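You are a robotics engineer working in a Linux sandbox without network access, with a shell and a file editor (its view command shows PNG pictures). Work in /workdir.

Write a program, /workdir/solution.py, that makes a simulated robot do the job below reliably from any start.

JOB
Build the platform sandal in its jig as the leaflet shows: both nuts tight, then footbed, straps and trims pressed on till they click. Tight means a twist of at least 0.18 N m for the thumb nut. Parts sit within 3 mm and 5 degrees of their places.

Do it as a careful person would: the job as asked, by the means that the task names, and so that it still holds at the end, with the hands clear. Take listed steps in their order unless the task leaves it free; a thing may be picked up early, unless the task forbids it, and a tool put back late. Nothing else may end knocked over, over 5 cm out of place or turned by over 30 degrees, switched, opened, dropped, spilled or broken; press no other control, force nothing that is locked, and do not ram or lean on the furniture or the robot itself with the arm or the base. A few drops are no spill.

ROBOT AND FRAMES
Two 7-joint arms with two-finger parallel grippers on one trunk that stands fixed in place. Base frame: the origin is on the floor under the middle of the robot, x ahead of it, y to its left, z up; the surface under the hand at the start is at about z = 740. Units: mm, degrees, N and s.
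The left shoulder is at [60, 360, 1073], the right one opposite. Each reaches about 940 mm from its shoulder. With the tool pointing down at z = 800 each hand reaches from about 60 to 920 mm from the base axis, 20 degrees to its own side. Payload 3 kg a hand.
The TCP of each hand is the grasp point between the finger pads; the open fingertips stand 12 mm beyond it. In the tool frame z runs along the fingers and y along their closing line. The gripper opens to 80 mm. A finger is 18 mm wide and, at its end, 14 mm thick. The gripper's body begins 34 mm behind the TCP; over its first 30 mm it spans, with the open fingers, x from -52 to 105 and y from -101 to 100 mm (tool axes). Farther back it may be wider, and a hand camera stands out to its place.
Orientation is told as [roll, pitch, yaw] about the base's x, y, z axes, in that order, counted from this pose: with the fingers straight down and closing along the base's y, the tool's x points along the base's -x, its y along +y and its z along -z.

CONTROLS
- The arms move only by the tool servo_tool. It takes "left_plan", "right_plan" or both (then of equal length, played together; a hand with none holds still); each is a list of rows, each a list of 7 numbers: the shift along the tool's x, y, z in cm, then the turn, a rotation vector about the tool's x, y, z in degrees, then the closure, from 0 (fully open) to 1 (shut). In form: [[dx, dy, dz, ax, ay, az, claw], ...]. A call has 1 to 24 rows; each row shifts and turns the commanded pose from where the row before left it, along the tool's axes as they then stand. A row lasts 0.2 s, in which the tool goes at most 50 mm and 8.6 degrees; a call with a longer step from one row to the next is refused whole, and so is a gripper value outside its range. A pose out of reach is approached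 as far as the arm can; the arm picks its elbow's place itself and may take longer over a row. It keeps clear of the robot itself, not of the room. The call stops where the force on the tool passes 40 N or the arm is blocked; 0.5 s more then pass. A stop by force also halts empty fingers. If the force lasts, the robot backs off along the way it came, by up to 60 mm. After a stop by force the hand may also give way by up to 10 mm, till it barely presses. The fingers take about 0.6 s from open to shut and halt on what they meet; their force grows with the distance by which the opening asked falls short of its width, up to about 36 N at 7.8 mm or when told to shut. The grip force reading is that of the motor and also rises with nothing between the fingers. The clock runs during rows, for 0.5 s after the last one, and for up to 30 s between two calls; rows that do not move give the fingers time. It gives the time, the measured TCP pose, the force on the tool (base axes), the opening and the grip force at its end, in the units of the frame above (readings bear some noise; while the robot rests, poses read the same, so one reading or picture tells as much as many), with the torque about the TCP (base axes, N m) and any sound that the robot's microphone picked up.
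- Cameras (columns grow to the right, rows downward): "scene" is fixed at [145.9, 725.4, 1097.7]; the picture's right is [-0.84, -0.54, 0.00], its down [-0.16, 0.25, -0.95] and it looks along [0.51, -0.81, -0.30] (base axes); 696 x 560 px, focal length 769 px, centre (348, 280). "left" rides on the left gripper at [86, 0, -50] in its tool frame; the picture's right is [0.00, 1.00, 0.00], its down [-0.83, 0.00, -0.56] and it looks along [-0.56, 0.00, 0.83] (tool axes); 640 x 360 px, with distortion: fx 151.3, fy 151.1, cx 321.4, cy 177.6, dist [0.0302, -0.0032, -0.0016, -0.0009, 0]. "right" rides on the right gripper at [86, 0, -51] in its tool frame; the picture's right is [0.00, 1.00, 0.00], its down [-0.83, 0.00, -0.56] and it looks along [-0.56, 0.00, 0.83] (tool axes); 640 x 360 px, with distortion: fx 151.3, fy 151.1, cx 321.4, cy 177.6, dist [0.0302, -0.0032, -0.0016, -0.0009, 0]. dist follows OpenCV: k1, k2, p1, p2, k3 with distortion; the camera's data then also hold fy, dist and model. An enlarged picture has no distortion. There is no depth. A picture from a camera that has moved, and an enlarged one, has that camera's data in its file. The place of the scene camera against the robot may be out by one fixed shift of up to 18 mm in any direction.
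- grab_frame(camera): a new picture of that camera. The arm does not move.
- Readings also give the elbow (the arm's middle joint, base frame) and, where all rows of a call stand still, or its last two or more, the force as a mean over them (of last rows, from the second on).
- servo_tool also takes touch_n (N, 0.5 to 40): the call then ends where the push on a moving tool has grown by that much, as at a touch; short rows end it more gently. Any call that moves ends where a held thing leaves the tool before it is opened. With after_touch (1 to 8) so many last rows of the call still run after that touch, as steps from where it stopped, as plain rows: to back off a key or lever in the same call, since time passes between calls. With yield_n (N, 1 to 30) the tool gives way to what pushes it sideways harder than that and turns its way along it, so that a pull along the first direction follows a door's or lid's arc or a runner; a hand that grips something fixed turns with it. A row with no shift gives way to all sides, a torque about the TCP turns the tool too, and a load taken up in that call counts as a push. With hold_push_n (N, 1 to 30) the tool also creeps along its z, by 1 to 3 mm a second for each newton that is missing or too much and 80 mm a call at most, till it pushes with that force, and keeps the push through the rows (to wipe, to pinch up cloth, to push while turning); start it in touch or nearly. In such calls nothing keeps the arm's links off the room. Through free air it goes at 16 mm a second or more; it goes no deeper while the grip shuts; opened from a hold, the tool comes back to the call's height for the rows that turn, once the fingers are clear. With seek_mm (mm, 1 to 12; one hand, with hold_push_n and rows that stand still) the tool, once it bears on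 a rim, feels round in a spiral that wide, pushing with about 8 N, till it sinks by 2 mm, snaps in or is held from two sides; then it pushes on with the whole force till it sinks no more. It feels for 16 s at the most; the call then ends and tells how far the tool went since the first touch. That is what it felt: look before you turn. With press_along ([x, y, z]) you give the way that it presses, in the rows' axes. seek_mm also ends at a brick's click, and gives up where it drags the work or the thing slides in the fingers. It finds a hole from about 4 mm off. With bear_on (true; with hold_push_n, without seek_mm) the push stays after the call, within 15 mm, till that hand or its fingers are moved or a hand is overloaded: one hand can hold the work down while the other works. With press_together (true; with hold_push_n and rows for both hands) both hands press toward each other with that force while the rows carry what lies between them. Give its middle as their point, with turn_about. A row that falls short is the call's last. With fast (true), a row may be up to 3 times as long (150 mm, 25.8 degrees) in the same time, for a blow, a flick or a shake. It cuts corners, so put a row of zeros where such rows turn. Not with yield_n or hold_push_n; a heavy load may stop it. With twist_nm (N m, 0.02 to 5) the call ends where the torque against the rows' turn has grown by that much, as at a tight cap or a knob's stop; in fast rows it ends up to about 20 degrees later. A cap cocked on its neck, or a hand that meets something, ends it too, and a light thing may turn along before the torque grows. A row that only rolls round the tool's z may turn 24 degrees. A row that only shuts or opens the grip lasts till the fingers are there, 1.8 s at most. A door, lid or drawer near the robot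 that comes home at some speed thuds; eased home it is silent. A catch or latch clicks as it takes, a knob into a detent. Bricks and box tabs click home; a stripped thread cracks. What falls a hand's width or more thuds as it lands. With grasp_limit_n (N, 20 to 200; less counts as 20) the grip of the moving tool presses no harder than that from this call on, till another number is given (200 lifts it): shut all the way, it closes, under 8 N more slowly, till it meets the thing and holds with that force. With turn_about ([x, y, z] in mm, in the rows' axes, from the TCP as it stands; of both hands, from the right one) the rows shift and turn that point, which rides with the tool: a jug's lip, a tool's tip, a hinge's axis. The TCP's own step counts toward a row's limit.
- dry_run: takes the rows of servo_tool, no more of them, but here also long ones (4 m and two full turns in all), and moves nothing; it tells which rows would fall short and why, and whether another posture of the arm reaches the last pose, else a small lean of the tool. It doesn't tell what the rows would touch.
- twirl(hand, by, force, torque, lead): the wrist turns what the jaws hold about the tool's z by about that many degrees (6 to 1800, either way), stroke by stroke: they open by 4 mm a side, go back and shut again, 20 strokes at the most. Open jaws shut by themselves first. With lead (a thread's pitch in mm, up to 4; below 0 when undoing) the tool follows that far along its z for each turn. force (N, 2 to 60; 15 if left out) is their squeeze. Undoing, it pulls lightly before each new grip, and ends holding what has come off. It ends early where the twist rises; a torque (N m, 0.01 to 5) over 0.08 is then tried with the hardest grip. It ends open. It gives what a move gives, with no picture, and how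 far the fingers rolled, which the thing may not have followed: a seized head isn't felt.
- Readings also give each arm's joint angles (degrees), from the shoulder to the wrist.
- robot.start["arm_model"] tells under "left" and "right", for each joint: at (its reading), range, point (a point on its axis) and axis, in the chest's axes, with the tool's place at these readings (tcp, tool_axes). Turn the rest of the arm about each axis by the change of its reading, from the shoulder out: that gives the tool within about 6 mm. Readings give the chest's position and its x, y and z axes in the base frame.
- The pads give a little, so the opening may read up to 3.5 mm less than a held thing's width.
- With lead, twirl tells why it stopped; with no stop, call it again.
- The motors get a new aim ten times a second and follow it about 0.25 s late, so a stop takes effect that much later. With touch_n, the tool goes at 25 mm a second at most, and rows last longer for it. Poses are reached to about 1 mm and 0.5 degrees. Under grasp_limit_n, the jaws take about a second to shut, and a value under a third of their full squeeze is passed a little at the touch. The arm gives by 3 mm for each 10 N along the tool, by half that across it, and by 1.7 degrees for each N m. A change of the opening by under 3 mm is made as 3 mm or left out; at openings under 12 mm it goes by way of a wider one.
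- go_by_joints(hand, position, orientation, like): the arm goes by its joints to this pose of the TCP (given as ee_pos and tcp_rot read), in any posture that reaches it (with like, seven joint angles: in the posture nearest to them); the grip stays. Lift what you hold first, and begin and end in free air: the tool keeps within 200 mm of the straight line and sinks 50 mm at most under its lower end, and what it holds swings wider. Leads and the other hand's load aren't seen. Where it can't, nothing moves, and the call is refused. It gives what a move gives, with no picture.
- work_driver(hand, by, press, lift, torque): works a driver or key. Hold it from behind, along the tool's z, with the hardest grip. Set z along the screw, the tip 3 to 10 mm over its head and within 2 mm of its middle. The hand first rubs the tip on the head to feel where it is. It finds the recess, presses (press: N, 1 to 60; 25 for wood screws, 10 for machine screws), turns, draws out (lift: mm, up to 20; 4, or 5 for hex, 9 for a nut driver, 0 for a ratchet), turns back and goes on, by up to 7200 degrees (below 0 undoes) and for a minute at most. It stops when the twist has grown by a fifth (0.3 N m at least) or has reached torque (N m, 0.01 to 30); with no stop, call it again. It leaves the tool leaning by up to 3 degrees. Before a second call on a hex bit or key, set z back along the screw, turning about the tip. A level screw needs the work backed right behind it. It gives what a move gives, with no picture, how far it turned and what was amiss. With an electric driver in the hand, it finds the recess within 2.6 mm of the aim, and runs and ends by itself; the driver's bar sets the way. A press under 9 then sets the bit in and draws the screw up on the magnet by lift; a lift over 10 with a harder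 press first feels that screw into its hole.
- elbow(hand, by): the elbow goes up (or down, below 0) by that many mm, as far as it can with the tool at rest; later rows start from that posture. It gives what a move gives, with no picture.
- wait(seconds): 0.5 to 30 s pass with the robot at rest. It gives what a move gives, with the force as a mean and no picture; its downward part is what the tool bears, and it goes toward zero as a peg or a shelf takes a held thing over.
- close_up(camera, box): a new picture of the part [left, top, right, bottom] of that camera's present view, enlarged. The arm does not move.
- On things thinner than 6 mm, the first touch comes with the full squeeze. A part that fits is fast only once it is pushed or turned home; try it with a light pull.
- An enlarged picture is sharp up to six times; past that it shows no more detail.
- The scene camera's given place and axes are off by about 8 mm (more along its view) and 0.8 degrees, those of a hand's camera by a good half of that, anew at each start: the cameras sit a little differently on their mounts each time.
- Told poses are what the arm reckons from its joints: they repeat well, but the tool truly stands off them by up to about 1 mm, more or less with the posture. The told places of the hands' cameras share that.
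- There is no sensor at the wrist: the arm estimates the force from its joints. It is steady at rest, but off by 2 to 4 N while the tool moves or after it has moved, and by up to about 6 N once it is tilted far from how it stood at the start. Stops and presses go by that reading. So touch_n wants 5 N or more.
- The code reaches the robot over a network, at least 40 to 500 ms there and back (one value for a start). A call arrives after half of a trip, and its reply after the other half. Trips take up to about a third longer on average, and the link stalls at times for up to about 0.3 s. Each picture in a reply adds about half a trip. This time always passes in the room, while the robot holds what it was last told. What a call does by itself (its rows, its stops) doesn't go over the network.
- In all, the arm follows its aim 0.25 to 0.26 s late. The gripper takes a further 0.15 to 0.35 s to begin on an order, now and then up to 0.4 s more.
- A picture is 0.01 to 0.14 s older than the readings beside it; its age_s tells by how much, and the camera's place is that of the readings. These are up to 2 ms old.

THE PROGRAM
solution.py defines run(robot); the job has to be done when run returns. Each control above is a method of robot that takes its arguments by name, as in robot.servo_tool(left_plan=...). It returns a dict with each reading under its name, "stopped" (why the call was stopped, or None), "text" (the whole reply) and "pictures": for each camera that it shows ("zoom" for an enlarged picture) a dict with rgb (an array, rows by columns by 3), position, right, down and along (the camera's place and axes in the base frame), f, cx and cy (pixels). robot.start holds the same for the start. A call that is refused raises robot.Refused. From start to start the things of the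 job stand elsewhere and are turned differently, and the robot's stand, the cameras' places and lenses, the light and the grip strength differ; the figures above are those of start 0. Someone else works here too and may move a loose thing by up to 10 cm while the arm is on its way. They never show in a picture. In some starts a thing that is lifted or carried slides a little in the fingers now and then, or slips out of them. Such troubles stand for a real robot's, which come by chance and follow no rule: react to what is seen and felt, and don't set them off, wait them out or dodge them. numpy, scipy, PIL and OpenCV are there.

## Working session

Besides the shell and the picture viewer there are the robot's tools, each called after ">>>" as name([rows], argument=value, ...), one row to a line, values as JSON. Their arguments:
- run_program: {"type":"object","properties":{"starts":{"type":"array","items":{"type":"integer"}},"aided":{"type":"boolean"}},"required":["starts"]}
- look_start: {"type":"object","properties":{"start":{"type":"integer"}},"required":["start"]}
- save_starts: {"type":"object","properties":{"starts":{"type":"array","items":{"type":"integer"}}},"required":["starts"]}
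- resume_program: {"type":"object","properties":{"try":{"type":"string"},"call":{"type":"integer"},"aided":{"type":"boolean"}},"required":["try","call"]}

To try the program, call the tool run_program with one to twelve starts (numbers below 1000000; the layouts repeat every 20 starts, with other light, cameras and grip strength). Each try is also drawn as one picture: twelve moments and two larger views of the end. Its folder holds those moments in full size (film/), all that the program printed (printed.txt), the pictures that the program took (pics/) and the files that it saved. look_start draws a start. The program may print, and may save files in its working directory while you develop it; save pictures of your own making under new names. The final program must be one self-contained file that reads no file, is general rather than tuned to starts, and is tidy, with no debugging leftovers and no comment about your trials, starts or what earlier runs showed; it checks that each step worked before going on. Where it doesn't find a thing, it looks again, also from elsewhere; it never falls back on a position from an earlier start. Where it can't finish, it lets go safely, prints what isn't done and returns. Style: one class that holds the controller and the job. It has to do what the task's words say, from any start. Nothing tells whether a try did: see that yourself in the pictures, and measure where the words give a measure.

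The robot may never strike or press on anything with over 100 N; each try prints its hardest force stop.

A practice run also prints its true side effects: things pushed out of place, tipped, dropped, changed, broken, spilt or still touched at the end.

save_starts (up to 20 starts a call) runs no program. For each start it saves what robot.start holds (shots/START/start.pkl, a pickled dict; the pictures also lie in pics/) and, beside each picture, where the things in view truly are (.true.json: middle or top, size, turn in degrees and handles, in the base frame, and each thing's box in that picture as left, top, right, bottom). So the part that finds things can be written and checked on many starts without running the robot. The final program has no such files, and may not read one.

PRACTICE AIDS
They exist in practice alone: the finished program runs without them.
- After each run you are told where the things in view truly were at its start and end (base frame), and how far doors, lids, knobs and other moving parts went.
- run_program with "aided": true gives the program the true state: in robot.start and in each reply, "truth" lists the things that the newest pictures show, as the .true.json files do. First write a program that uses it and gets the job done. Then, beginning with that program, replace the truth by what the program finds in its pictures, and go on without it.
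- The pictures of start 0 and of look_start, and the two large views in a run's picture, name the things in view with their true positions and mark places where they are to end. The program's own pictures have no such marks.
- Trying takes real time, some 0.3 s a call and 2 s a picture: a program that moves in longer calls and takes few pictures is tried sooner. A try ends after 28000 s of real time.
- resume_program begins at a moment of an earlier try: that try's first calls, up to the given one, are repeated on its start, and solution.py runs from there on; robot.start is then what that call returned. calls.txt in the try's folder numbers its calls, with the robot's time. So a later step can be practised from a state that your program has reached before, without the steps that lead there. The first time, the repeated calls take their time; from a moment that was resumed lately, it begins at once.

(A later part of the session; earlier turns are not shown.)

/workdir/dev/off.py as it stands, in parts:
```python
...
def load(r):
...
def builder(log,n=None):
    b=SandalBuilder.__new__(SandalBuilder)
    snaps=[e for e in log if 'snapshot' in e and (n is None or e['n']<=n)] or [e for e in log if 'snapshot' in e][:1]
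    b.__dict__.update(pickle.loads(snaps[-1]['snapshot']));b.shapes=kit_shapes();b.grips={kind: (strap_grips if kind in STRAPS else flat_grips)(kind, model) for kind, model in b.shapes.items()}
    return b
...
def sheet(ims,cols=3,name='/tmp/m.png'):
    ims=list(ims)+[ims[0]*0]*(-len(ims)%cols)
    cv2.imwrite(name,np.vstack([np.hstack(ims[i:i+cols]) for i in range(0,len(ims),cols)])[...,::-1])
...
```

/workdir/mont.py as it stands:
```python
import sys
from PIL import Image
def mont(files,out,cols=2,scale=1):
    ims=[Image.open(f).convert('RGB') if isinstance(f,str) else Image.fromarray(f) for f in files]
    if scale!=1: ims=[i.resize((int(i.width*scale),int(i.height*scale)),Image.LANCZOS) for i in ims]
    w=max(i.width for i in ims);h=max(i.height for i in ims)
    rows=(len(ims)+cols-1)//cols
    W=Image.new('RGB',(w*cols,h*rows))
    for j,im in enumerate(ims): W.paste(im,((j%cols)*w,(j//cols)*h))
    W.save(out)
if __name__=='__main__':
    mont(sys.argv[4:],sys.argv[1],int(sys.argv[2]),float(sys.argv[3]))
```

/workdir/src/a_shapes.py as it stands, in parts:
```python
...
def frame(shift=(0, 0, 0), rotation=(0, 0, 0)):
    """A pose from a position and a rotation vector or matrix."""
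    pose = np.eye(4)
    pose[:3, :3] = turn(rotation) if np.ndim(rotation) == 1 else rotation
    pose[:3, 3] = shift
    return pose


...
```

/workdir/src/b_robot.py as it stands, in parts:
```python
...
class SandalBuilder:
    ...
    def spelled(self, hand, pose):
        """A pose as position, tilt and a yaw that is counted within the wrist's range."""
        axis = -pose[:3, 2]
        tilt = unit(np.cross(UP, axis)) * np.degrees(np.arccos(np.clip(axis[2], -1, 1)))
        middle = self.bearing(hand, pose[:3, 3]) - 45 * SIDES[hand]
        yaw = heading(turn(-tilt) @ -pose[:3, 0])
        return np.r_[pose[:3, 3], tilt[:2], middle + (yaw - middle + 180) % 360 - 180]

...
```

>>> run_program(starts=[29,37,34,33,22,28,31,25], aided=true)

```text
start 29: the program ran to its end; ended at 1684 s after 990 calls; force stops 0; side effects: none; picture: runs/024_start29/film.png
truly, at the start (base frame, mm): platform layer middle [655.0, 160.0, 756.0], turned 0.0 degrees; platform layer middle [655.0, -310.0, 756.0], turned 0.0 degrees; platform layer middle [695.0, -423.0, 756.0], turned 178.0 degrees; platform layer middle [655.0, 50.0, 756.0], turned 0.0 degrees; platform layer middle [592.0, 307.0, 756.0], turned 167.0 degrees; thumb nut middle [653.0, -50.0, 755.0], turned 30.0 degrees; thumb nut middle [660.0, -228.0, 755.0], turned 59.0 degrees; sandal footbed middle [655.0, -530.0, 758.0], turned 0.0 degrees; toe strap middle [763.0, -72.0, 778.0], turned 0.0 degrees; instep strap middle [803.0, -168.0, 761.0], turned -22.0 degrees; daisy trim middle [673.0, -110.0, 758.0], turned -4.0 degrees; strap button middle [690.0, -158.0, 757.0], turned 90.0 degrees; sandal outsole middle [580.0, -130.0, 789.0], turned -90.0 degrees; sandal project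 board middle [655.0, -130.0, 748.0], turned -90.0 degrees
truly, at the end (base frame, mm): platform layer middle [614.0, -81.0, 771.0], turned -59.0 degrees; platform layer middle [603.0, -212.0, 761.0], turned -48.0 degrees; platform layer middle [685.0, -387.0, 756.0], turned 177.0 degrees; platform layer middle [650.0, 87.0, 756.0], turned -1.0 degrees; platform layer middle [585.0, 344.0, 756.0], turned 167.0 degrees; thumb nut middle [645.0, -13.0, 755.0], turned 30.0 degrees; thumb nut middle [654.0, -191.0, 755.0], turned 58.0 degrees; sandal footbed middle [644.0, -493.0, 758.0], turned 0.0 degrees; toe strap middle [755.0, -36.0, 778.0], turned 0.0 degrees; instep strap middle [800.0, -139.0, 759.0], turned -23.0 degrees; daisy trim middle [671.0, -71.0, 758.0], turned -7.0 degrees; strap button middle [685.0, -121.0, 757.0], turned 91.0 degrees; napkin middle [640.0, 461.0, 756.0], its own corners [[776.0, 460.0, 741.0], [677.0, 420.0, 742.0], [550.0, 522.0, 741.0], [656.0, 583.0, 741.0]], 31% lying open; blue t-shirt middle [680.0, -745.0, 776.0], its own corners (two of the hem, then the upper outer ends) [[675.0, -666.0, 745.0], [683.0, -738.0, 745.0], [581.0, -794.0, 745.0], [756.0, -690.0, 745.0]], the middle of its top edge [657.0, -829.0, 749.0], 20% lying open; laundry tub middle [670.0, -742.0, 785.0], turned 0.0 degrees
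Step 2: dropped on purpose.
Step 2: the yellow layer would not go onto its seat.
Step 2: the yellow layer would not go onto its seat.
Step 2: the yellow layer would not go onto its seat.
Step 2: the yellow layer would not go onto its seat.
Step 2: the yellow layer would not go onto its seat.
Not fitted: yellow layer, blue layer, yellow layer, blue layer, nut, nut, footbed, toe strap, instep strap, daisy, button.
calls 990 clock 1683.6 real 3035 cpu 381

start 37: the program ran to its end; ended at 1617 s after 953 calls; force stops 0; side effects: none; picture: runs/024_start37/film.png
truly, at the start (base frame, mm): platform layer middle [755.0, 210.0, 756.0], turned 0.0 degrees; platform layer middle [755.0, -260.0, 756.0], turned 0.0 degrees; platform layer middle [755.0, -370.0, 756.0], turned 0.0 degrees; platform layer middle [755.0, 100.0, 756.0], turned 0.0 degrees; platform layer middle [696.0, 341.0, 756.0], turned 177.0 degrees; thumb nut middle [754.0, 27.0, 755.0], turned 51.0 degrees; thumb nut middle [771.0, -187.0, 755.0], turned -175.0 degrees; sandal footbed middle [755.0, -480.0, 758.0], turned 0.0 degrees; toe strap middle [847.0, -38.0, 763.0], turned 134.0 degrees; instep strap middle [834.0, -135.0, 763.0], turned 150.0 degrees; daisy trim middle [774.0, -42.0, 758.0], turned -100.0 degrees; strap button middle [777.0, -137.0, 757.0], turned -179.0 degrees; sandal outsole middle [680.0, -80.0, 789.0], turned -90.0 degrees
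truly, at the end (base frame, mm): platform layer middle [663.0, -99.0, 791.0], turned -86.0 degrees; platform layer middle [664.0, -99.0, 779.0], turned -86.0 degrees; platform layer middle [663.0, -99.0, 767.0], turned -86.0 degrees; platform layer middle [731.0, -16.0, 767.0], turned -65.0 degrees; platform layer middle [674.0, 324.0, 756.0], turned 178.0 degrees; thumb nut middle [745.0, -312.0, 755.0], turned -29.0 degrees; thumb nut middle [664.0, -296.0, 755.0], turned 90.0 degrees; sandal footbed middle [749.0, -496.0, 758.0], turned 1.0 degrees; toe strap middle [839.0, -52.0, 763.0], turned 157.0 degrees; instep strap middle [821.0, -150.0, 763.0], turned 158.0 degrees; daisy trim middle [760.0, -58.0, 758.0], turned -96.0 degrees; strap button middle [764.0, -153.0, 757.0], turned -178.0 degrees; napkin middle [740.0, 511.0, 756.0], its own corners [[876.0, 510.0, 741.0], [777.0, 470.0, 742.0], [650.0, 572.0, 741.0], [756.0, 633.0, 741.0]], 31% lying open; blue t-shirt middle [780.0, -695.0, 776.0], its own corners (two of the hem, then the upper outer ends) [[775.0, -616.0, 745.0], [783.0, -688.0, 745.0], [681.0, -744.0, 745.0], [856.0, -640.0, 745.0]], the middle of its top edge [757.0, -779.0, 749.0], 20% lying open; laundry tub middle [770.0, -692.0, 785.0], turned 0.0 degrees
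Step 1: the blue layer is not where it was.
Step 4: dropped on purpose.
Step 4: no hand can take the yellow layer where it lies.
Step 4: no hand can take the yellow layer where it lies.
Step 4: no hand can take the yellow layer where it lies.
Step 4: no hand can take the yellow layer where it lies.
Step 4: no hand can take the yellow layer where it lies.
Not fitted: yellow layer, blue layer, nut, nut, footbed, toe strap, instep strap, daisy, button.
calls 953 clock 1616.8 real 2663 cpu 372

start 34: the program ran to its end; ended at 1530 s after 895 calls; force stops 0; side effects: none; picture: runs/024_start34/film.png
truly, at the start (base frame, mm): platform layer middle [655.0, 210.0, 756.0], turned 0.0 degrees; platform layer middle [655.0, -260.0, 756.0], turned 0.0 degrees; platform layer middle [655.0, -370.0, 756.0], turned 0.0 degrees; platform layer middle [655.0, 100.0, 756.0], turned 0.0 degrees; platform layer middle [655.0, 320.0, 756.0], turned 0.0 degrees; thumb nut middle [667.0, 19.0, 755.0], turned -124.0 degrees; thumb nut middle [690.0, -170.0, 755.0], turned 90.0 degrees; sandal footbed middle [636.0, -484.0, 758.0], turned -175.0 degrees; toe strap middle [763.0, -22.0, 778.0], turned 0.0 degrees; instep strap middle [769.0, -117.0, 763.0], turned -40.0 degrees; daisy trim middle [663.0, -59.0, 758.0], turned -24.0 degrees; strap button middle [666.0, -128.0, 757.0], turned 7.0 degrees; sandal outsole middle [580.0, -80.0, 789.0], turned -90.0 degrees; sandal project board middle [655.0, -80.0, 748.0], turned -90.0 degrees; napkin middle [640.0, 511.0, 756.0], its own corners [[776.0, 510.0, 741.0], [677.0, 470.0, 742.0], [550.0, 572.0, 741.0], [656.0, 633.0, 741.0]], 31% lying open; sandal leaflet middle [925.0, -80.0, 873.0], turned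 -90.0 degrees
truly, at the end (base frame, mm): platform layer middle [570.0, -90.0, 767.0], turned -86.0 degrees; platform layer middle [651.0, -268.0, 756.0], turned 0.0 degrees; platform layer middle [600.0, -412.0, 756.0], turned 0.0 degrees; platform layer middle [623.0, -5.0, 772.0], turned -64.0 degrees; platform layer middle [646.0, 312.0, 756.0], turned 0.0 degrees; thumb nut middle [661.0, 11.0, 755.0], turned -123.0 degrees; thumb nut middle [685.0, -178.0, 755.0], turned 90.0 degrees; sandal footbed middle [633.0, -492.0, 758.0], turned -175.0 degrees; toe strap middle [757.0, -29.0, 778.0], turned 0.0 degrees; instep strap middle [763.0, -125.0, 763.0], turned -49.0 degrees; daisy trim middle [658.0, -68.0, 759.0], turned -25.0 degrees; strap button middle [660.0, -136.0, 757.0], turned 8.0 degrees; napkin middle [640.0, 511.0, 756.0], its own corners [[776.0, 510.0, 741.0], [677.0, 470.0, 742.0], [550.0, 572.0, 741.0], [656.0, 633.0, 741.0]], 31% lying open; blue t-shirt middle [680.0, -695.0, 776.0], its own corners (two of the hem, then the upper outer ends) [[675.0, -616.0, 745.0], [683.0, -688.0, 745.0], [581.0, -744.0, 745.0], [756.0, -640.0, 745.0]], the middle of its top edge [657.0, -779.0, 749.0], 20% lying open; laundry tub middle [670.0, -692.0, 785.0], turned 0.0 degrees
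Step 1: the blue layer is not where it was.
Step 2: dropped on purpose.
Step 2: no hand can take the yellow layer where it lies.
Step 2: no hand can take the yellow layer where it lies.
Step 2: no hand can take the yellow layer where it lies.
Step 2: no hand can take the yellow layer where it lies.
Step 2: no hand can take the yellow layer where it lies.
Not fitted: yellow layer, blue layer, yellow layer, blue layer, nut, nut, footbed, toe strap, instep strap, daisy, button.
calls 895 clock 1529.7 real 2527 cpu 373

start 33: the program ran to its end; ended at 1242 s after 834 calls; force stops 0; side effects: none; picture: runs/024_start33/film.png
truly, at the start (base frame, mm): platform layer middle [655.0, 260.0, 756.0], turned 0.0 degrees; platform layer middle [655.0, -210.0, 756.0], turned 0.0 degrees; platform layer middle [655.0, -320.0, 756.0], turned 0.0 degrees; platform layer middle [655.0, 150.0, 756.0], turned 0.0 degrees; platform layer middle [675.0, 387.0, 756.0], turned -171.0 degrees; thumb nut middle [661.0, 69.0, 755.0], turned -66.0 degrees; thumb nut middle [676.0, -139.0, 755.0], turned 109.0 degrees; sandal footbed middle [615.0, -423.0, 758.0], turned 179.0 degrees; toe strap middle [791.0, 23.0, 763.0], turned 6.0 degrees; instep strap middle [755.0, -116.0, 763.0], turned 23.0 degrees; daisy trim middle [690.0, -2.0, 758.0], turned 90.0 degrees; strap button middle [660.0, -68.0, 757.0], turned -179.0 degrees; sandal outsole middle [580.0, -30.0, 789.0], turned -90.0 degrees; sandal project board middle [655.0, -30.0, 748.0], turned -90.0 degrees; sandal leaflet middle [929.0, -35.0, 873.0], turned -91.0 degrees; napkin middle [640.0, 561.0, 756.0], its own corners [[776.0, 560.0, 741.0], [677.0, 520.0, 742.0], [550.0, 622.0, 741.0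], [656.0, 683.0, 741.0]], 31% lying open
truly, at the end (base frame, mm): platform layer middle [579.0, -29.0, 764.0], turned -90.0 degrees; platform layer middle [643.0, -40.0, 780.0], turned -89.0 degrees; platform layer middle [580.0, -29.0, 788.0], turned -90.0 degrees; platform layer middle [580.0, -29.0, 776.0], turned -90.0 degrees; platform layer middle [675.0, 387.0, 756.0], turned -171.0 degrees; thumb nut middle [655.0, 185.0, 755.0], turned 24.0 degrees; thumb nut middle [676.0, -139.0, 755.0], turned 109.0 degrees; sandal footbed middle [615.0, -423.0, 758.0], turned 179.0 degrees; toe strap middle [791.0, 23.0, 763.0], turned 7.0 degrees; instep strap middle [755.0, -116.0, 763.0], turned 36.0 degrees; daisy trim middle [690.0, -2.0, 758.0], turned 90.0 degrees; strap button middle [562.0, 185.0, 757.0], turned -68.0 degrees; napkin middle [640.0, 561.0, 756.0], its own corners [[776.0, 560.0, 741.0], [677.0, 520.0, 742.0], [550.0, 622.0, 741.0], [656.0, 683.0, 741.0]], 31% lying open; blue t-shirt middle [680.0, -645.0, 776.0], its own corners (two of the hem, then the upper outer ends) [[675.0, -566.0, 745.0], [683.0, -638.0, 745.0], [581.0, -694.0, 745.0], [756.0, -590.0, 745.0]], the middle of its top edge [657.0, -729.0, 749.0], 20% lying open; laundry tub middle [670.0, -642.0, 785.0], turned 0.0 degrees
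Step 1: the blue layer has slipped out of the fingers.
Step 4: dropped on purpose.
Step 4: no yellow layer was found.
Step 4: the right arm did not get through (stopped in row 9 (right hand): the held thing left the tool; the commanded pose is now the measured one).
Step 4: no hand can take the yellow layer where it lies.
Step 4: no yellow layer was found.
Step 4: no hand can take the yellow layer where it lies.
Not fitted: yellow layer, blue layer, nut, nut, footbed, toe strap, instep strap, daisy, button.
calls 834 clock 1242.3 real 2256 cpu 404

start 22: the program ran to its end; ended at 1204 s after 708 calls; force stops 0; side effects: none; picture: runs/024_start22/film.png
truly, at the start (base frame, mm): platform layer middle [755.0, 160.0, 756.0], turned 0.0 degrees; platform layer middle [755.0, -310.0, 756.0], turned 0.0 degrees; platform layer middle [755.0, -420.0, 756.0], turned 0.0 degrees; platform layer middle [755.0, 50.0, 756.0], turned 0.0 degrees; platform layer middle [755.0, 270.0, 756.0], turned 0.0 degrees; thumb nut middle [790.0, -40.0, 755.0], turned 90.0 degrees; thumb nut middle [783.0, -230.0, 755.0], turned -93.0 degrees; sandal footbed middle [796.0, -529.0, 758.0], turned 174.0 degrees; toe strap middle [854.0, -155.0, 763.0], turned 146.0 degrees; instep strap middle [879.0, -205.0, 763.0], turned -29.0 degrees; daisy trim middle [790.0, -102.0, 758.0], turned 90.0 degrees; strap button middle [796.0, -188.0, 757.0], turned 176.0 degrees; sandal outsole middle [680.0, -130.0, 789.0], turned -90.0 degrees; sandal project board middle [755.0, -130.0, 748.0], turned -90.0 degrees; napkin middle [741.0, 461.0, 756.0], its own corners [[877.0, 459.0, 741.0], [777.0, 419.0, 742.0], [651.0, 522.0, 741.0], [757.0, 583.0, 741.0]], 31%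 lying open
truly, at the end (base frame, mm): platform layer middle [680.0, -130.0, 788.0], turned -91.0 degrees; platform layer middle [680.0, -131.0, 776.0], turned -91.0 degrees; platform layer middle [680.0, -131.0, 764.0], turned -91.0 degrees; platform layer middle [680.0, -130.0, 800.0], turned -91.0 degrees; platform layer middle [680.0, -129.0, 812.0], turned -91.0 degrees; thumb nut middle [754.0, -342.0, 755.0], turned -13.0 degrees; thumb nut middle [680.0, -152.0, 823.0], turned -152.0 degrees; sandal footbed middle [796.0, -529.0, 758.0], turned 174.0 degrees; toe strap middle [854.0, -155.0, 763.0], turned 165.0 degrees; instep strap middle [879.0, -206.0, 763.0], turned -47.0 degrees; daisy trim middle [790.0, -102.0, 758.0], turned 90.0 degrees; strap button middle [665.0, -346.0, 757.0], turned 87.0 degrees; napkin middle [741.0, 461.0, 756.0], its own corners [[877.0, 459.0, 741.0], [777.0, 419.0, 742.0], [651.0, 522.0, 741.0], [757.0, 583.0, 741.0]], 31% lying open; blue t-shirt middle [779.0, -745.0, 776.0], its own corners (two of the hem, then the upper outer ends) [[775.0, -666.0, 745.0], [783.0, -738.0, 745.0], [681.0, -794.0, 745.0], [856.0, -690.0, 745.0]], the middle of its top edge [756.0, -829.0, 749.0], 20% lying open; laundry tub middle [770.0, -742.0, 785.0], turned 0.0 degrees
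Step 5: dropped on purpose.
Step 6: dropped on purpose.
Step 7: the right arm did not get through (stopped in row 5 (right hand): the held thing left the tool; the commanded pose is now the measured one).
Step 7: the right arm did not get through (stopped in row 5 (right hand): the held thing left the tool; the commanded pose is now the measured one).
Step 7: no hand can take the nut where it lies.
Step 7: no hand can take the nut where it lies.
Step 7: the right arm did not get through (stopped in row 4 (right hand): the held thing left the tool; the commanded pose is now the measured one).
Step 7: the right arm did not get through (stopped in row 3 (right hand): the held thing left the tool; the commanded pose is now the measured one).
Not fitted: nut, footbed, toe strap, instep strap, daisy, button.
calls 708 clock 1204.0 real 2636 cpu 214

start 28: the program ran to its end; ended at 1731 s after 849 calls; force stops 0; side effects: none; picture: runs/024_start28/film.png
truly, at the start (base frame, mm): platform layer middle [755.0, 260.0, 756.0], turned 0.0 degrees; platform layer middle [755.0, -210.0, 756.0], turned 0.0 degrees; platform layer middle [755.0, -320.0, 756.0], turned 0.0 degrees; platform layer middle [755.0, 150.0, 756.0], turned 0.0 degrees; platform layer middle [755.0, 370.0, 756.0], turned 0.0 degrees; thumb nut middle [790.0, 60.0, 755.0], turned 90.0 degrees; thumb nut middle [753.0, -118.0, 755.0], turned -77.0 degrees; sandal footbed middle [811.0, -421.0, 758.0], turned -3.0 degrees; toe strap middle [863.0, 28.0, 778.0], turned 0.0 degrees; instep strap middle [852.0, -108.0, 763.0], turned -77.0 degrees; daisy trim middle [775.0, -8.0, 758.0], turned 35.0 degrees; strap button middle [796.0, -77.0, 757.0], turned 100.0 degrees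; sandal outsole middle [680.0, -30.0, 789.0], turned -90.0 degrees; sandal project board middle [755.0, -30.0, 748.0], turned -90.0 degrees; napkin middle [741.0, 561.0, 756.0], its own corners [[877.0, 559.0, 741.0], [777.0, 519.0, 742.0], [651.0, 622.0, 741.0], [757.0, 683.0, 741.0]], 31% lying open
truly, at the end (base frame, mm): platform layer middle [753.0, 258.0, 756.0], turned 0.0 degrees; platform layer middle [754.0, -212.0, 756.0], turned 0.0 degrees; platform layer middle [677.0, -33.0, 764.0], turned -90.0 degrees; platform layer middle [732.0, 65.0, 768.0], turned -66.0 degrees; platform layer middle [753.0, 368.0, 756.0], turned 0.0 degrees; thumb nut middle [788.0, 58.0, 755.0], turned 91.0 degrees; thumb nut middle [751.0, -120.0, 755.0], turned -77.0 degrees; sandal footbed middle [810.0, -423.0, 758.0], turned -3.0 degrees; toe strap middle [861.0, 26.0, 778.0], turned 0.0 degrees; instep strap middle [851.0, -110.0, 763.0], turned -82.0 degrees; daisy trim middle [759.0, -16.0, 758.0], turned 31.0 degrees; strap button middle [794.0, -79.0, 757.0], turned 101.0 degrees; napkin middle [741.0, 561.0, 756.0], its own corners [[877.0, 559.0, 741.0], [777.0, 519.0, 742.0], [651.0, 622.0, 741.0], [757.0, 683.0, 741.0]], 31% lying open; blue t-shirt middle [779.0, -645.0, 776.0], its own corners (two of the hem, then the upper outer ends) [[775.0, -566.0, 745.0], [783.0, -638.0, 745.0], [681.0, -694.0, 745.0], [856.0, -590.0, 745.0]], the middle of its top edge [756.0, -729.0, 749.0], 20% lying open; laundry tub middle [770.0, -642.0, 785.0], turned 0.0 degrees
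Step 2: dropped on purpose.
Step 2: no hand can take the yellow layer where it lies.
Step 2: no hand can take the yellow layer where it lies.
Step 2: no hand can take the yellow layer where it lies.
Step 2: no hand can take the yellow layer where it lies.
Step 2: no hand can take the yellow layer where it lies.
Not fitted: yellow layer, blue layer, yellow layer, blue layer, nut, nut, footbed, toe strap, instep strap, daisy, button.
calls 849 clock 1731.0 real 2490 cpu 314

start 31: the program ran to its end; ended at 1521 s after 944 calls; force stops 23, the hardest at 40 N; side effects: none; picture: runs/024_start31/film.png
truly, at the start (base frame, mm): platform layer middle [705.0, 110.0, 756.0], turned 0.0 degrees; platform layer middle [705.0, -360.0, 756.0], turned 0.0 degrees; platform layer middle [705.0, -470.0, 756.0], turned 0.0 degrees; platform layer middle [705.0, 0.0, 756.0], turned 0.0 degrees; platform layer middle [702.0, 245.0, 756.0], turned -172.0 degrees; thumb nut middle [735.0, -75.0, 755.0], turned -163.0 degrees; thumb nut middle [705.0, -276.0, 755.0], turned 19.0 degrees; sandal footbed middle [705.0, -580.0, 758.0], turned 0.0 degrees; toe strap middle [813.0, -122.0, 778.0], turned 0.0 degrees; instep strap middle [827.0, -203.0, 763.0], turned 112.0 degrees; daisy trim middle [740.0, -152.0, 758.0], turned 90.0 degrees; strap button middle [740.0, -208.0, 757.0], turned 90.0 degrees; sandal outsole middle [630.0, -180.0, 789.0], turned -90.0 degrees; sandal project board middle [705.0, -180.0, 748.0], turned -90.0 degrees
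truly, at the end (base frame, mm): platform layer middle [705.0, 116.0, 756.0], turned 0.0 degrees; platform layer middle [704.0, -354.0, 756.0], turned 0.0 degrees; platform layer middle [690.0, -235.0, 766.0], turned -61.0 degrees; platform layer middle [704.0, 6.0, 756.0], turned 0.0 degrees; platform layer middle [702.0, 251.0, 756.0], turned -172.0 degrees; thumb nut middle [734.0, -68.0, 755.0], turned -163.0 degrees; thumb nut middle [704.0, -269.0, 755.0], turned 18.0 degrees; sandal footbed middle [703.0, -573.0, 758.0], turned 0.0 degrees; toe strap middle [812.0, -116.0, 778.0], turned 0.0 degrees; instep strap middle [826.0, -197.0, 763.0], turned 111.0 degrees; daisy trim middle [739.0, -146.0, 758.0], turned 90.0 degrees; strap button middle [739.0, -201.0, 757.0], turned 90.0 degrees; napkin middle [690.0, 411.0, 756.0], its own corners [[826.0, 410.0, 741.0], [727.0, 370.0, 742.0], [600.0, 472.0, 741.0], [706.0, 533.0, 741.0]], 31% lying open; blue t-shirt middle [730.0, -795.0, 776.0], its own corners (two of the hem, then the upper outer ends) [[725.0, -716.0, 745.0], [733.0, -788.0, 745.0], [631.0, -844.0, 745.0], [806.0, -740.0, 745.0]], the middle of its top edge [707.0, -879.0, 749.0], 20% lying open; laundry tub middle [720.0, -792.0, 785.0], turned 0.0 degrees
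Step 1: dropped on purpose.
Step 1: the right arm did not get through (stopped in row 5 (right hand): the force on the tool passed its limit at 40 N (the readings are from after the stop); the commanded pose is now the measured one).
Step 1: the right arm did not get through (stopped in row 5 (right hand): the force on the tool passed its limit at 40 N (the readings are from after the stop); the commanded pose is now the measured one).
Step 1: the right arm did not get through (stopped in row 5 (right hand): the force on the tool passed its limit at 40 N (the readings are from after the stop); the commanded pose is now the measured one).
Step 1: the blue layer has slid too far in the fingers.
Step 1: the blue layer has slid too far in the fingers.
Not fitted: blue layer, yellow layer, blue layer, yellow layer, blue layer, nut, nut, footbed, toe strap, instep strap, daisy, button.
calls 944 clock 1520.8 real 2715 cpu 328

start 25: the program ran to its end; ended at 979 s after 615 calls; force stops 0; side effects: none; picture: runs/024_start25/film.png
truly, at the start (base frame, mm): platform layer middle [705.0, 110.0, 756.0], turned 0.0 degrees; platform layer middle [705.0, -360.0, 756.0], turned 0.0 degrees; platform layer middle [705.0, -470.0, 756.0], turned 0.0 degrees; platform layer middle [705.0, 0.0, 756.0], turned 0.0 degrees; platform layer middle [749.0, 254.0, 756.0], turned 180.0 degrees; thumb nut middle [737.0, -79.0, 755.0], turned -143.0 degrees; thumb nut middle [727.0, -258.0, 755.0], turned 43.0 degrees; sandal footbed middle [705.0, -580.0, 758.0], turned 0.0 degrees; toe strap middle [830.0, -150.0, 763.0], turned 67.0 degrees; instep strap middle [802.0, -274.0, 763.0], turned -85.0 degrees; daisy trim middle [740.0, -152.0, 758.0],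 turned 90.0 degrees; strap button middle [740.0, -208.0, 757.0], turned 90.0 degrees; sandal outsole middle [630.0, -180.0, 789.0], turned -90.0 degrees; sandal project board middle [705.0, -180.0, 748.0], turned -90.0 degrees
truly, at the end (base frame, mm): platform layer middle [629.0, -180.0, 788.0], turned -90.0 degrees; platform layer middle [630.0, -180.0, 776.0], turned -90.0 degrees; platform layer middle [630.0, -180.0, 764.0], turned -90.0 degrees; platform layer middle [694.0, -133.0, 776.0], turned -87.0 degrees; platform layer middle [749.0, 254.0, 756.0], turned 180.0 degrees; thumb nut middle [737.0, -79.0, 755.0], turned -143.0 degrees; thumb nut middle [727.0, -258.0, 755.0], turned 43.0 degrees; sandal footbed middle [705.0, -580.0, 758.0], turned 0.0 degrees; toe strap middle [830.0, -150.0, 763.0], turned 99.0 degrees; instep strap middle [802.0, -274.0, 763.0], turned -99.0 degrees; daisy trim middle [745.0, -150.0, 758.0], turned 88.0 degrees; strap button middle [744.0, -208.0, 757.0], turned 90.0 degrees; napkin middle [691.0, 411.0, 756.0], its own corners [[827.0, 409.0, 741.0], [727.0, 369.0, 742.0], [601.0, 472.0, 741.0], [707.0, 533.0, 741.0]], 31% lying open; blue t-shirt middle [729.0, -795.0, 776.0], its own corners (two of the hem, then the upper outer ends) [[725.0, -716.0, 745.0], [733.0, -788.0, 745.0], [631.0, -844.0, 745.0], [806.0, -740.0, 745.0]], the middle of its top edge [706.0, -879.0, 749.0], 20% lying open; laundry tub middle [720.0, -792.0, 785.0], turned 0.0 degrees
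Step 4: dropped on purpose.
Step 4: no hand can take the yellow layer where it lies.
Step 4: no hand can take the yellow layer where it lies.
Step 4: no hand can take the yellow layer where it lies.
Step 4: no hand can take the yellow layer where it lies.
Step 4: no hand can take the yellow layer where it lies.
Not fitted: yellow layer, blue layer, nut, nut, footbed, toe strap, instep strap, daisy, button.
calls 615 clock 978.6 real 1590 cpu 220
```

```bash
cd /workdir/dev; cat > /tmp/a.py <<'E'
from off import *
ims=[]
for s in (29,37,34,33,28,31,25,22):
    log,V=load(f'024_start{s}')
    drop=[e for e in log if 'note' in e and e['note'].startswith('DROP')][-1 if s==22 else 0]
    v=[v for v in V if v.n>drop['n'] and v.tag.endswith('sight')][0]
    v2=[v for v in V if v.n>drop['n'] and v.tag.endswith('look_round')][1]
    print(s,drop['note'],[(t['name'][-5:],t['centre'],t['yaw'],t['tilt']) for t in v.truth if ('layer' in t['name'] or 'nut' in t['name']) and t['tilt']>2])
    ims+=[cv2.resize(v.rgb,(480,270)),cv2.resize(v2.rgb,(480,270))]
sheet(ims,4)
E
python - < /tmp/a.py | cut -c1-450
```

```text
29 DROP yellow layer 0.56 [ 36.5 -83.   66. ] [('layer', [593.0, -127.0, 768.0], -80.0, 4), ('layer', [601.0, -213.0, 781.0], -48.0, 4)]
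37 DROP yellow layer 0.64 [33.6 60.9 68.8] [('layer', [731.0, -16.0, 767.0], -65.0, 7)]
34 DROP yellow layer 0.52 [40.2 82.4 63.7] [('layer', [570.0, -90.0, 767.0], -86.0, 3), ('layer', [623.0, -5.0, 772.0], -64.0, 23)]
33 DROP yellow layer 0.94 [ 3.6 -9.3 90.1] [('layer', [643.0, -40.0, 780.0], -89.0, 38)]
28 DROP yellow layer 0.49 [46.7 88.5 64.6] [('layer', [732.0, 65.0, 768.0], -66.0, 18)]
31 DROP blue layer 0.74 [ 22.6 -74.9  77.8] []
25 DROP yellow layer 0.77 [18.6 32.5 80.1] [('layer', [694.0, -133.0, 776.0], -87.0, 35)]
22 DROP nut 0.84 [ 15.1 -34.3 145.6] []
```

View /tmp/m.png

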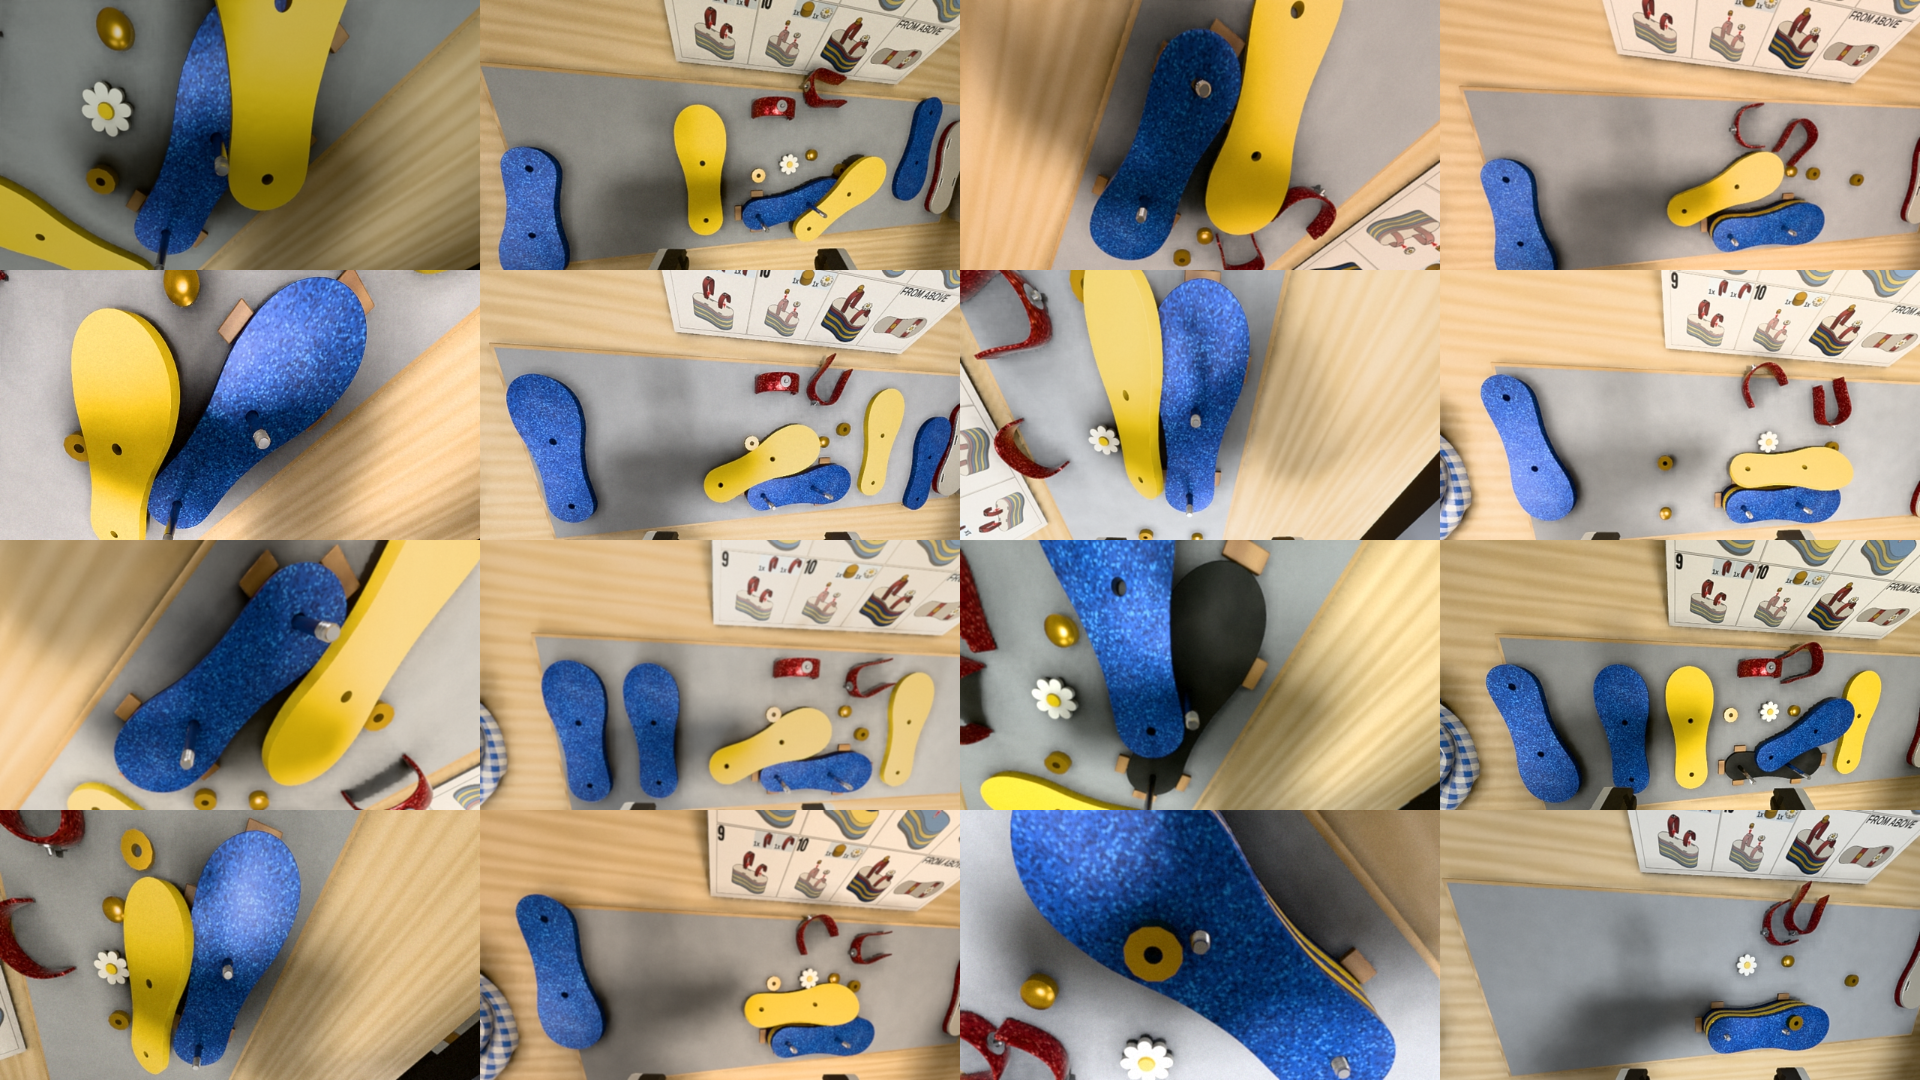

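```bash
cd /workdir/runs; sed -n '/DROP nut/,$p' 024_start22/notes.txt | grep -v "twirl\|  sight\|hop" | cut -c1-210 | head -80
```

```text
283 t414 DROP nut 0.84 [ 15.1 -34.3 145.6]
285 t416 TROUBLE ['attempt', 'carry_out', 'carry_out', 'lower'] Trouble('dropped on purpose')
285 t416 STEP 5 nut AGAIN
381 t566 survey [('nut', 754, -346, 754, 0.84), ('dai', 789, -102, 756, 0.81), ('nut', 696, -166, 823, 0.77), ('but', 796, -188, 754, 0.75), ('foo', 797, -528, 757, 0.81), ('ins', 879, -205, 762, 0.8), ('toe', 
386 t578   inspect [0.8, 0.79, 0.85, 0.3, 0.32, 0.32] [-0.1  0.5  0.1] [-0.  -0.  -0.7]
388 t579   inspect [0.78, 0.78, 0.8] [0.2 0.6 0.1] [-0.  -0.  -0.5]
389 t582   feel 10 False [ 0.2 -1.1 -0.2] [-1.6, -0.3, 1.5] None
389 t582 take nut right w 26.0 [ 697. -164.  831.   -0.   -0.   -1.] cost 7.1
392 t584   load q0.84 [ 0.5  0.1 -0.6] [ 0.3 -0.1  0.1] gap 23.4
396 t587   load q0.90 [ 0.2  0.1 -0.1] [-0.2  0.5  0.2] gap 23.4
398 t589   feel 6 True [-0.8 -0.1  9.4] [-0.8, -0.1, 1.9] None
407 t758    twists [0.0, 0.08, 0.34, 0.36, 0.59]
414 t762 STEP 6 nut 
417 t767   inspect [0.89, 0.89, 0.91, 0.89, 0.89, 0.91] [0.9 0.4 0.1] [-0.  -0.  -0.1]
419 t768   inspect [0.87, 0.87, 0.91, 0.86, 0.87, 0.91] [ 0.2 -0.1  0.1] [-0.  -0.  -0.1]
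420 t771   feel 10 False [-0.2  0.7 -0.7] [-1.2, 0.2, 2.5] None
420 t771 take nut right w 26.0 [ 755. -346.  763.   -0.   -0.   -2.] cost 7.7
423 t773   load q0.93 [ 0.   0.1 -1. ] [-0.  -0.   0.1] gap 25.1
424 t775    ! servo_tool  stopped in row 5 (right hand): the held thing left the tool; the commanded pose is now the measured one
424 t775 TROUBLE ['lower', 'lower', 'travel', 'move'] Trouble('the right arm did not get through (stopped in row 5 (right hand): the held thing left the tool; the commanded pose is now the measured one)')
424 t775 STEP 6 nut AGAIN
467 t831 survey [('nut', 718, -304, 754, 0.8), ('dai', 790, -101, 756, 0.79), ('foo', 797, -528, 758, 0.85), ('ins', 879, -204, 762, 0.8), ('but', 796, -188, 754, 0.72), ('toe', 855, -154, 762, 0.79)]
470 t837   inspect [0.9, 0.9, 0.9, 0.9, 0.9, 0.9] [0.9 1.1 0. ] [ 0.  -0.   0.5]
472 t839   inspect [0.89, 0.89, 0.9, 0.88, 0.88, 0.91] [0.4 0.  0.1] [ 0.  -0.   0.1]
473 t841   feel 10 False [-0.6 -0.7  0. ] [-2.1, 0.2, 0.7] None
473 t841 take nut right w 26.0 [ 719. -303.  763.    0.   -0.   75.] cost 7.7
476 t844   load q0.96 [-1.1  0.1 -0.4] [-0.  -0.2 -0. ] gap 25.1
477 t846    ! servo_tool thud stopped in row 5 (right hand): the held thing left the tool; the commanded pose is now the measured one
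477 t846 TROUBLE ['lower', 'lower', 'travel', 'move'] Trouble('the right arm did not get through (stopped in row 5 (right hand): the held thing left the tool; the commanded pose is now the measured one)')
477 t846 STEP 6 nut AGAIN
520 t907 survey [('dai', 789, -102, 756, 0.8), ('nut', 712, -271, 755, 0.8), ('foo', 796, -529, 758, 0.79), ('ins', 880, -205, 762, 0.79), ('toe', 855, -155, 762, 0.78), ('but', 796, -188, 755, 0.69)]
520 t907 TROUBLE ['attempt', 'carry_out', 'carry_out', 'fetch'] Trouble('no hand can take the nut where it lies')
520 t907 STEP 6 nut AGAIN
560 t968 survey [('dai', 789, -102, 756, 0.83), ('nut', 712, -271, 755, 0.81), ('ins', 879, -205, 762, 0.78), ('toe', 855, -155, 762, 0.77), ('but', 796, -188, 755, 0.67), ('foo', 797, -529, 758, 0.64)]
560 t968 TROUBLE ['attempt', 'carry_out', 'carry_out', 'fetch'] Trouble('no hand can take the nut where it lies')
560 t968 STEP 6 nut AGAIN
601 t1032 survey [('nut', 713, -271, 754, 0.82), ('dai', 790, -102, 756, 0.78), ('ins', 879, -204, 762, 0.82), ('foo', 797, -529, 758, 0.8), ('toe', 855, -154, 762, 0.79), ('but', 796, -188, 755, 0.61)]
604 t1043   inspect [0.91, 0.91, 0.94, 0.91, 0.9, 0.94] [-0.2  0.7  0.1] [0.  0.  0.7]
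606 t1044   inspect [0.83, 0.83, 0.89, 0.76, 0.76, 0.82] [-0.2 -0.1  0.2] [0.  0.  0.2]
607 t1047   feel 10 False [ 0.6 -0.   0. ] [-3.3, 1.4, 1.4] None
607 t1047 take nut right w 26.0 [ 713. -270.  765.   13.    8.  121.] cost 12.0
610 t1049   load q0.83 [ 1.   0.  -1.6] [-0.  -0.1  0. ] gap 25.1
610 t1049 set_down [ 755. -345.  765.   14.    4.  105.]
612 t1053   feel 6 True [ 0.2 -0.3  1.1] [-4.0, 0.8, 0.8] None
617 t1061   inspect [0.89, 0.9, 0.91, 0.89, 0.89, 0.92] [0.1 0.  0.1] [-0.  -0.   0.2]
619 t1062   inspect [0.87, 0.87, 0.91, 0.87, 0.87, 0.91] [0.2 0.5 0.1] [-0.  -0.   0.1]
620 t1065   feel 10 False [ 0.1 -0.5 -0.4] [-1.0, 0.8, 1.5] None
620 t1065 take nut right w 26.0 [ 756. -345.  763.   -0.   -0.    0.] cost 7.7
623 t1067   load q0.94 [ 0.   0.2 -0.6] [ 0.1  0.1 -0. ] gap 24.1
624 t1068    ! servo_tool  stopped in row 4 (right hand): the held thing left the tool; the commanded pose is now the measured one
624 t1068 TROUBLE ['lower', 'lower', 'travel', 'move'] Trouble('the right arm did not get through (stopped in row 4 (right hand): the held thing left the tool; the commanded pose is now the measured one)')
624 t1068 STEP 6 nut AGAIN
667 t1130 survey [('nut', 746, -308, 755, 0.82), ('dai', 789, -102, 756, 0.8), ('toe', 854, -153, 762, 0.81), ('but', 796, -188, 754, 0.73), ('foo', 796, -529, 757, 0.8), ('ins', 879, -204, 762, 0.79)]
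670 t1149   inspect [0.8, 0.8, 0.82, 0.79, 0.79, 0.82] [-0.5  0.4 -0. ] [0. 0. 0.]
672 t1151   inspect [0.83, 0.82, 0.87, 0.76, 0.75, 0.86] [ 0.1  0.3 -0.1] [ 0.  -0.   0.1]
673 t1154   feel 10 False [-0.7  0.1  0.4] [-2.4, -1.3, 2.3] None
673 t1154 take button right w 22.0 [ 795. -187.  763.   -2.   -5.  165.] cost 9.0
676 t1156   load q0.76 [0.4 0.1 0.5] [-0.1 -0.7 -0. ] gap 20.7
676 t1156 set_down [ 665. -345.  763.    0.   -0.   75.]
678 t1162   feel 6 True [-0.5  0.1  1.5] [-1.9, -0.1, 1.8] None
683 t1171   inspect [0.56, 0.56, 0.9, 0.77, 0.76, 0.77] [ 0.5  2.1 -0.5] [ 7.6 -5.6 -0.9]
685 t1172   inspect [0.92, 0.92, 0.92, 0.91, 0.92, 0.92] [0.7 0.8 0. ] [-0.   0.  -0.3]
686 t1175   feel 10 False [0.1 0.  0.7] [-1.8, -0.4, 1.2] None
686 t1175 take nut right w 26.0 [ 747. -305.  765.   15.   -5.   71.] cost 11.7
689 t1177   load q0.92 [ 0.6  0.1 -0.2] [0.  0.7 0. ] gap 25.1
689 t1177 set_down [ 755. -345.  765.   13.   -7.   60.]
691 t1181   feel 6 True [ 0.2 -0.8  1.4] [-2.9, -1.4, 1.6] None
696 t1188   inspect [0.89, 0.89, 0.92, 0.89, 0.89, 0.92] [ 0.1 -1.9  0.1] [-0.  -0.   0.2]
698 t1190   inspect [0.87, 0.87, 0.92, 0.87, 0.87, 0.92] [-0.   0.3  0.1] [-0.  -0.   0.3]
699 t1192   feel 10 False [ 0.3 -0.2  0.2] [-3.1, 0.7, 2.0] None
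699 t1192 take nut right w 26.0 [ 755. -347.  763.   -0.   -0.    1.] cost 7.7
702 t1195   load q0.94 [ 0.3  0.1 -0.3] [-0.1 -0.1 -0.1] gap 23.9
703 t1196    ! servo_tool  stopped in row 3 (right hand): the held thing left the tool; the commanded pose is now the measured one
703 t1196 TROUBLE ['lower', 'lower', 'travel', 'move'] Trouble('the right arm did not get through (stopped in row 3 (right hand): the held thing left the tool; the commanded pose is now the measured one)')
```

```bash
cd /workdir/dev; cat > /tmp/a.py <<'E'
from off import *
log,V=load('024_start22');b=builder(log,1000)
C={e['n']:e for e in log if 'control' in e}
for n in (393,424,477,611,624,690,703):
    e=C[n];p=C[n-2]['aim']['right'];print(n,'before: force',C[n-2]['reply']['right_gripper_force'],C[n-2]['reply']['right_grip_width'],b.spelled('right',p).round(),'after',e['reply']['right_ee_pos'],e['reply']['right_ft_force'],e['reply']['right_grip_width'],e['reply']['stopped'] and e['reply']['stopped'][:17])
    s=''
    for row in e['args']['right_plan'][:9]:
        p=p@frame(np.array(row[:3])*10,row[3:6]);s+=str(b.spelled('right',p)[[0,1,2,5]].round().astype(int))+f'{row[6]:.0f} '
    print('    ',len(e['args']['right_plan']),s)
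E
python - < /tmp/a.py | cut -c1-450; cd ../runs; for d in 024*; do echo $d $(grep "left the tool" $d/notes.txt | grep '!' | awk '{print $1,$2,$8,$9}' | tr '\n' ';'); done
```

```text
393 before: force 36.6 23.4 [ 697. -164.  831.   -0.   -0.   -1.] after [681.0, -152.1, 929.7] [-0.1, -0.4, -0.8] 23.4 None
     4 [ 693 -161  849    7]1 [ 689 -158  866   14]1 [ 685 -155  883   22]1 [ 681 -151  901   30]1 
424 before: force 36.3 25.1 [ 755. -346.  763.   -0.   -0.   -2.] after [719.0, -203.2, 871.7] [-2.0, -0.2, -0.4] 0.0 stopped in row 5 
     9 [ 755 -346  788   -2]1 [ 746 -308  802   -1]1 [ 736 -271  816   -1]1 [ 727 -234  830   -1]1 [ 718 -197  844   -1]1 [ 708 -159  858   -1]1 [ 699 -122  872   -1]1 [690 -85 886  -1]1 [680 -47 900  -1]1 
477 before: force 36.5 25.1 [ 719. -303.  763.    0.   -0.   75.] after [707.1, -230.0, 867.9] [-0.9, -1.6, -0.9] 0.0 stopped in row 5 
     12 [ 719 -303  788   75]1 [ 719 -303  813   75]1 [ 715 -277  822   67]1 [ 711 -252  831   60]1 [ 707 -226  839   52]1 [ 703 -201  848   45]1 [ 699 -175  857   37]1 [ 695 -149  866   30]1 [ 691 -124  874   22]1 
611 before: force 36.1 25.1 [ 713. -270.  765.   13.    8.  121.] after [755.1, -345.0, 805.0] [-3.3, -0.3, -1.2] 25.1 None
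     3 [ 727 -295  769  116]1 [ 741 -320  772  110]1 [ 755 -345  775  105]1 
624 before: force 35.6 24.1 [ 756. -345.  763.   -0.   -0.    0.] after [730.6, -247.8, 855.1] [-0.3, -0.3, 0.8] 0.0 stopped in row 4 
     9 [ 756 -345  788    0]1 [ 746 -307  802    0]1 [ 737 -270  816    0]1 [ 727 -233  830    0]1 [ 718 -196  844    0]1 [ 709 -159  858    0]1 [ 699 -121  872    0]1 [690 -84 887  -1]1 [681 -47 901  -1]1 
690 before: force 35.9 25.1 [ 747. -305.  765.   15.   -5.   71.] after [755.3, -345.4, 804.0] [-2.9, 0.0, -1.2] 25.1 None
     2 [ 751 -325  770   65]1 [ 755 -345  775   60]1 
703 before: force 35.8 23.9 [ 755. -347.  763.   -0.   -0.    1.] after [738.5, -278.8, 843.9] [-1.8, -0.9, -0.2] 0.0 stopped in row 3 
     9 [ 755 -347  788    1]1 [ 746 -309  802    1]1 [ 737 -272  816    0]1 [ 727 -235  831    0]1 [ 718 -197  845    0]1 [ 709 -160  859    0]1 [ 699 -122  873    0]1 [690 -85 887   0]1 [681 -47 901  -1]1 
024_start22 424 t775 5 (right;477 t846 row 5;624 t1068 4 (right;703 t1196 3 (right;
024_start25
024_start28
024_start29
024_start31 98 t146 1 (right;
024_start33 107 t153 16 (left;501 t776 9 (right;
024_start34
024_start37
```

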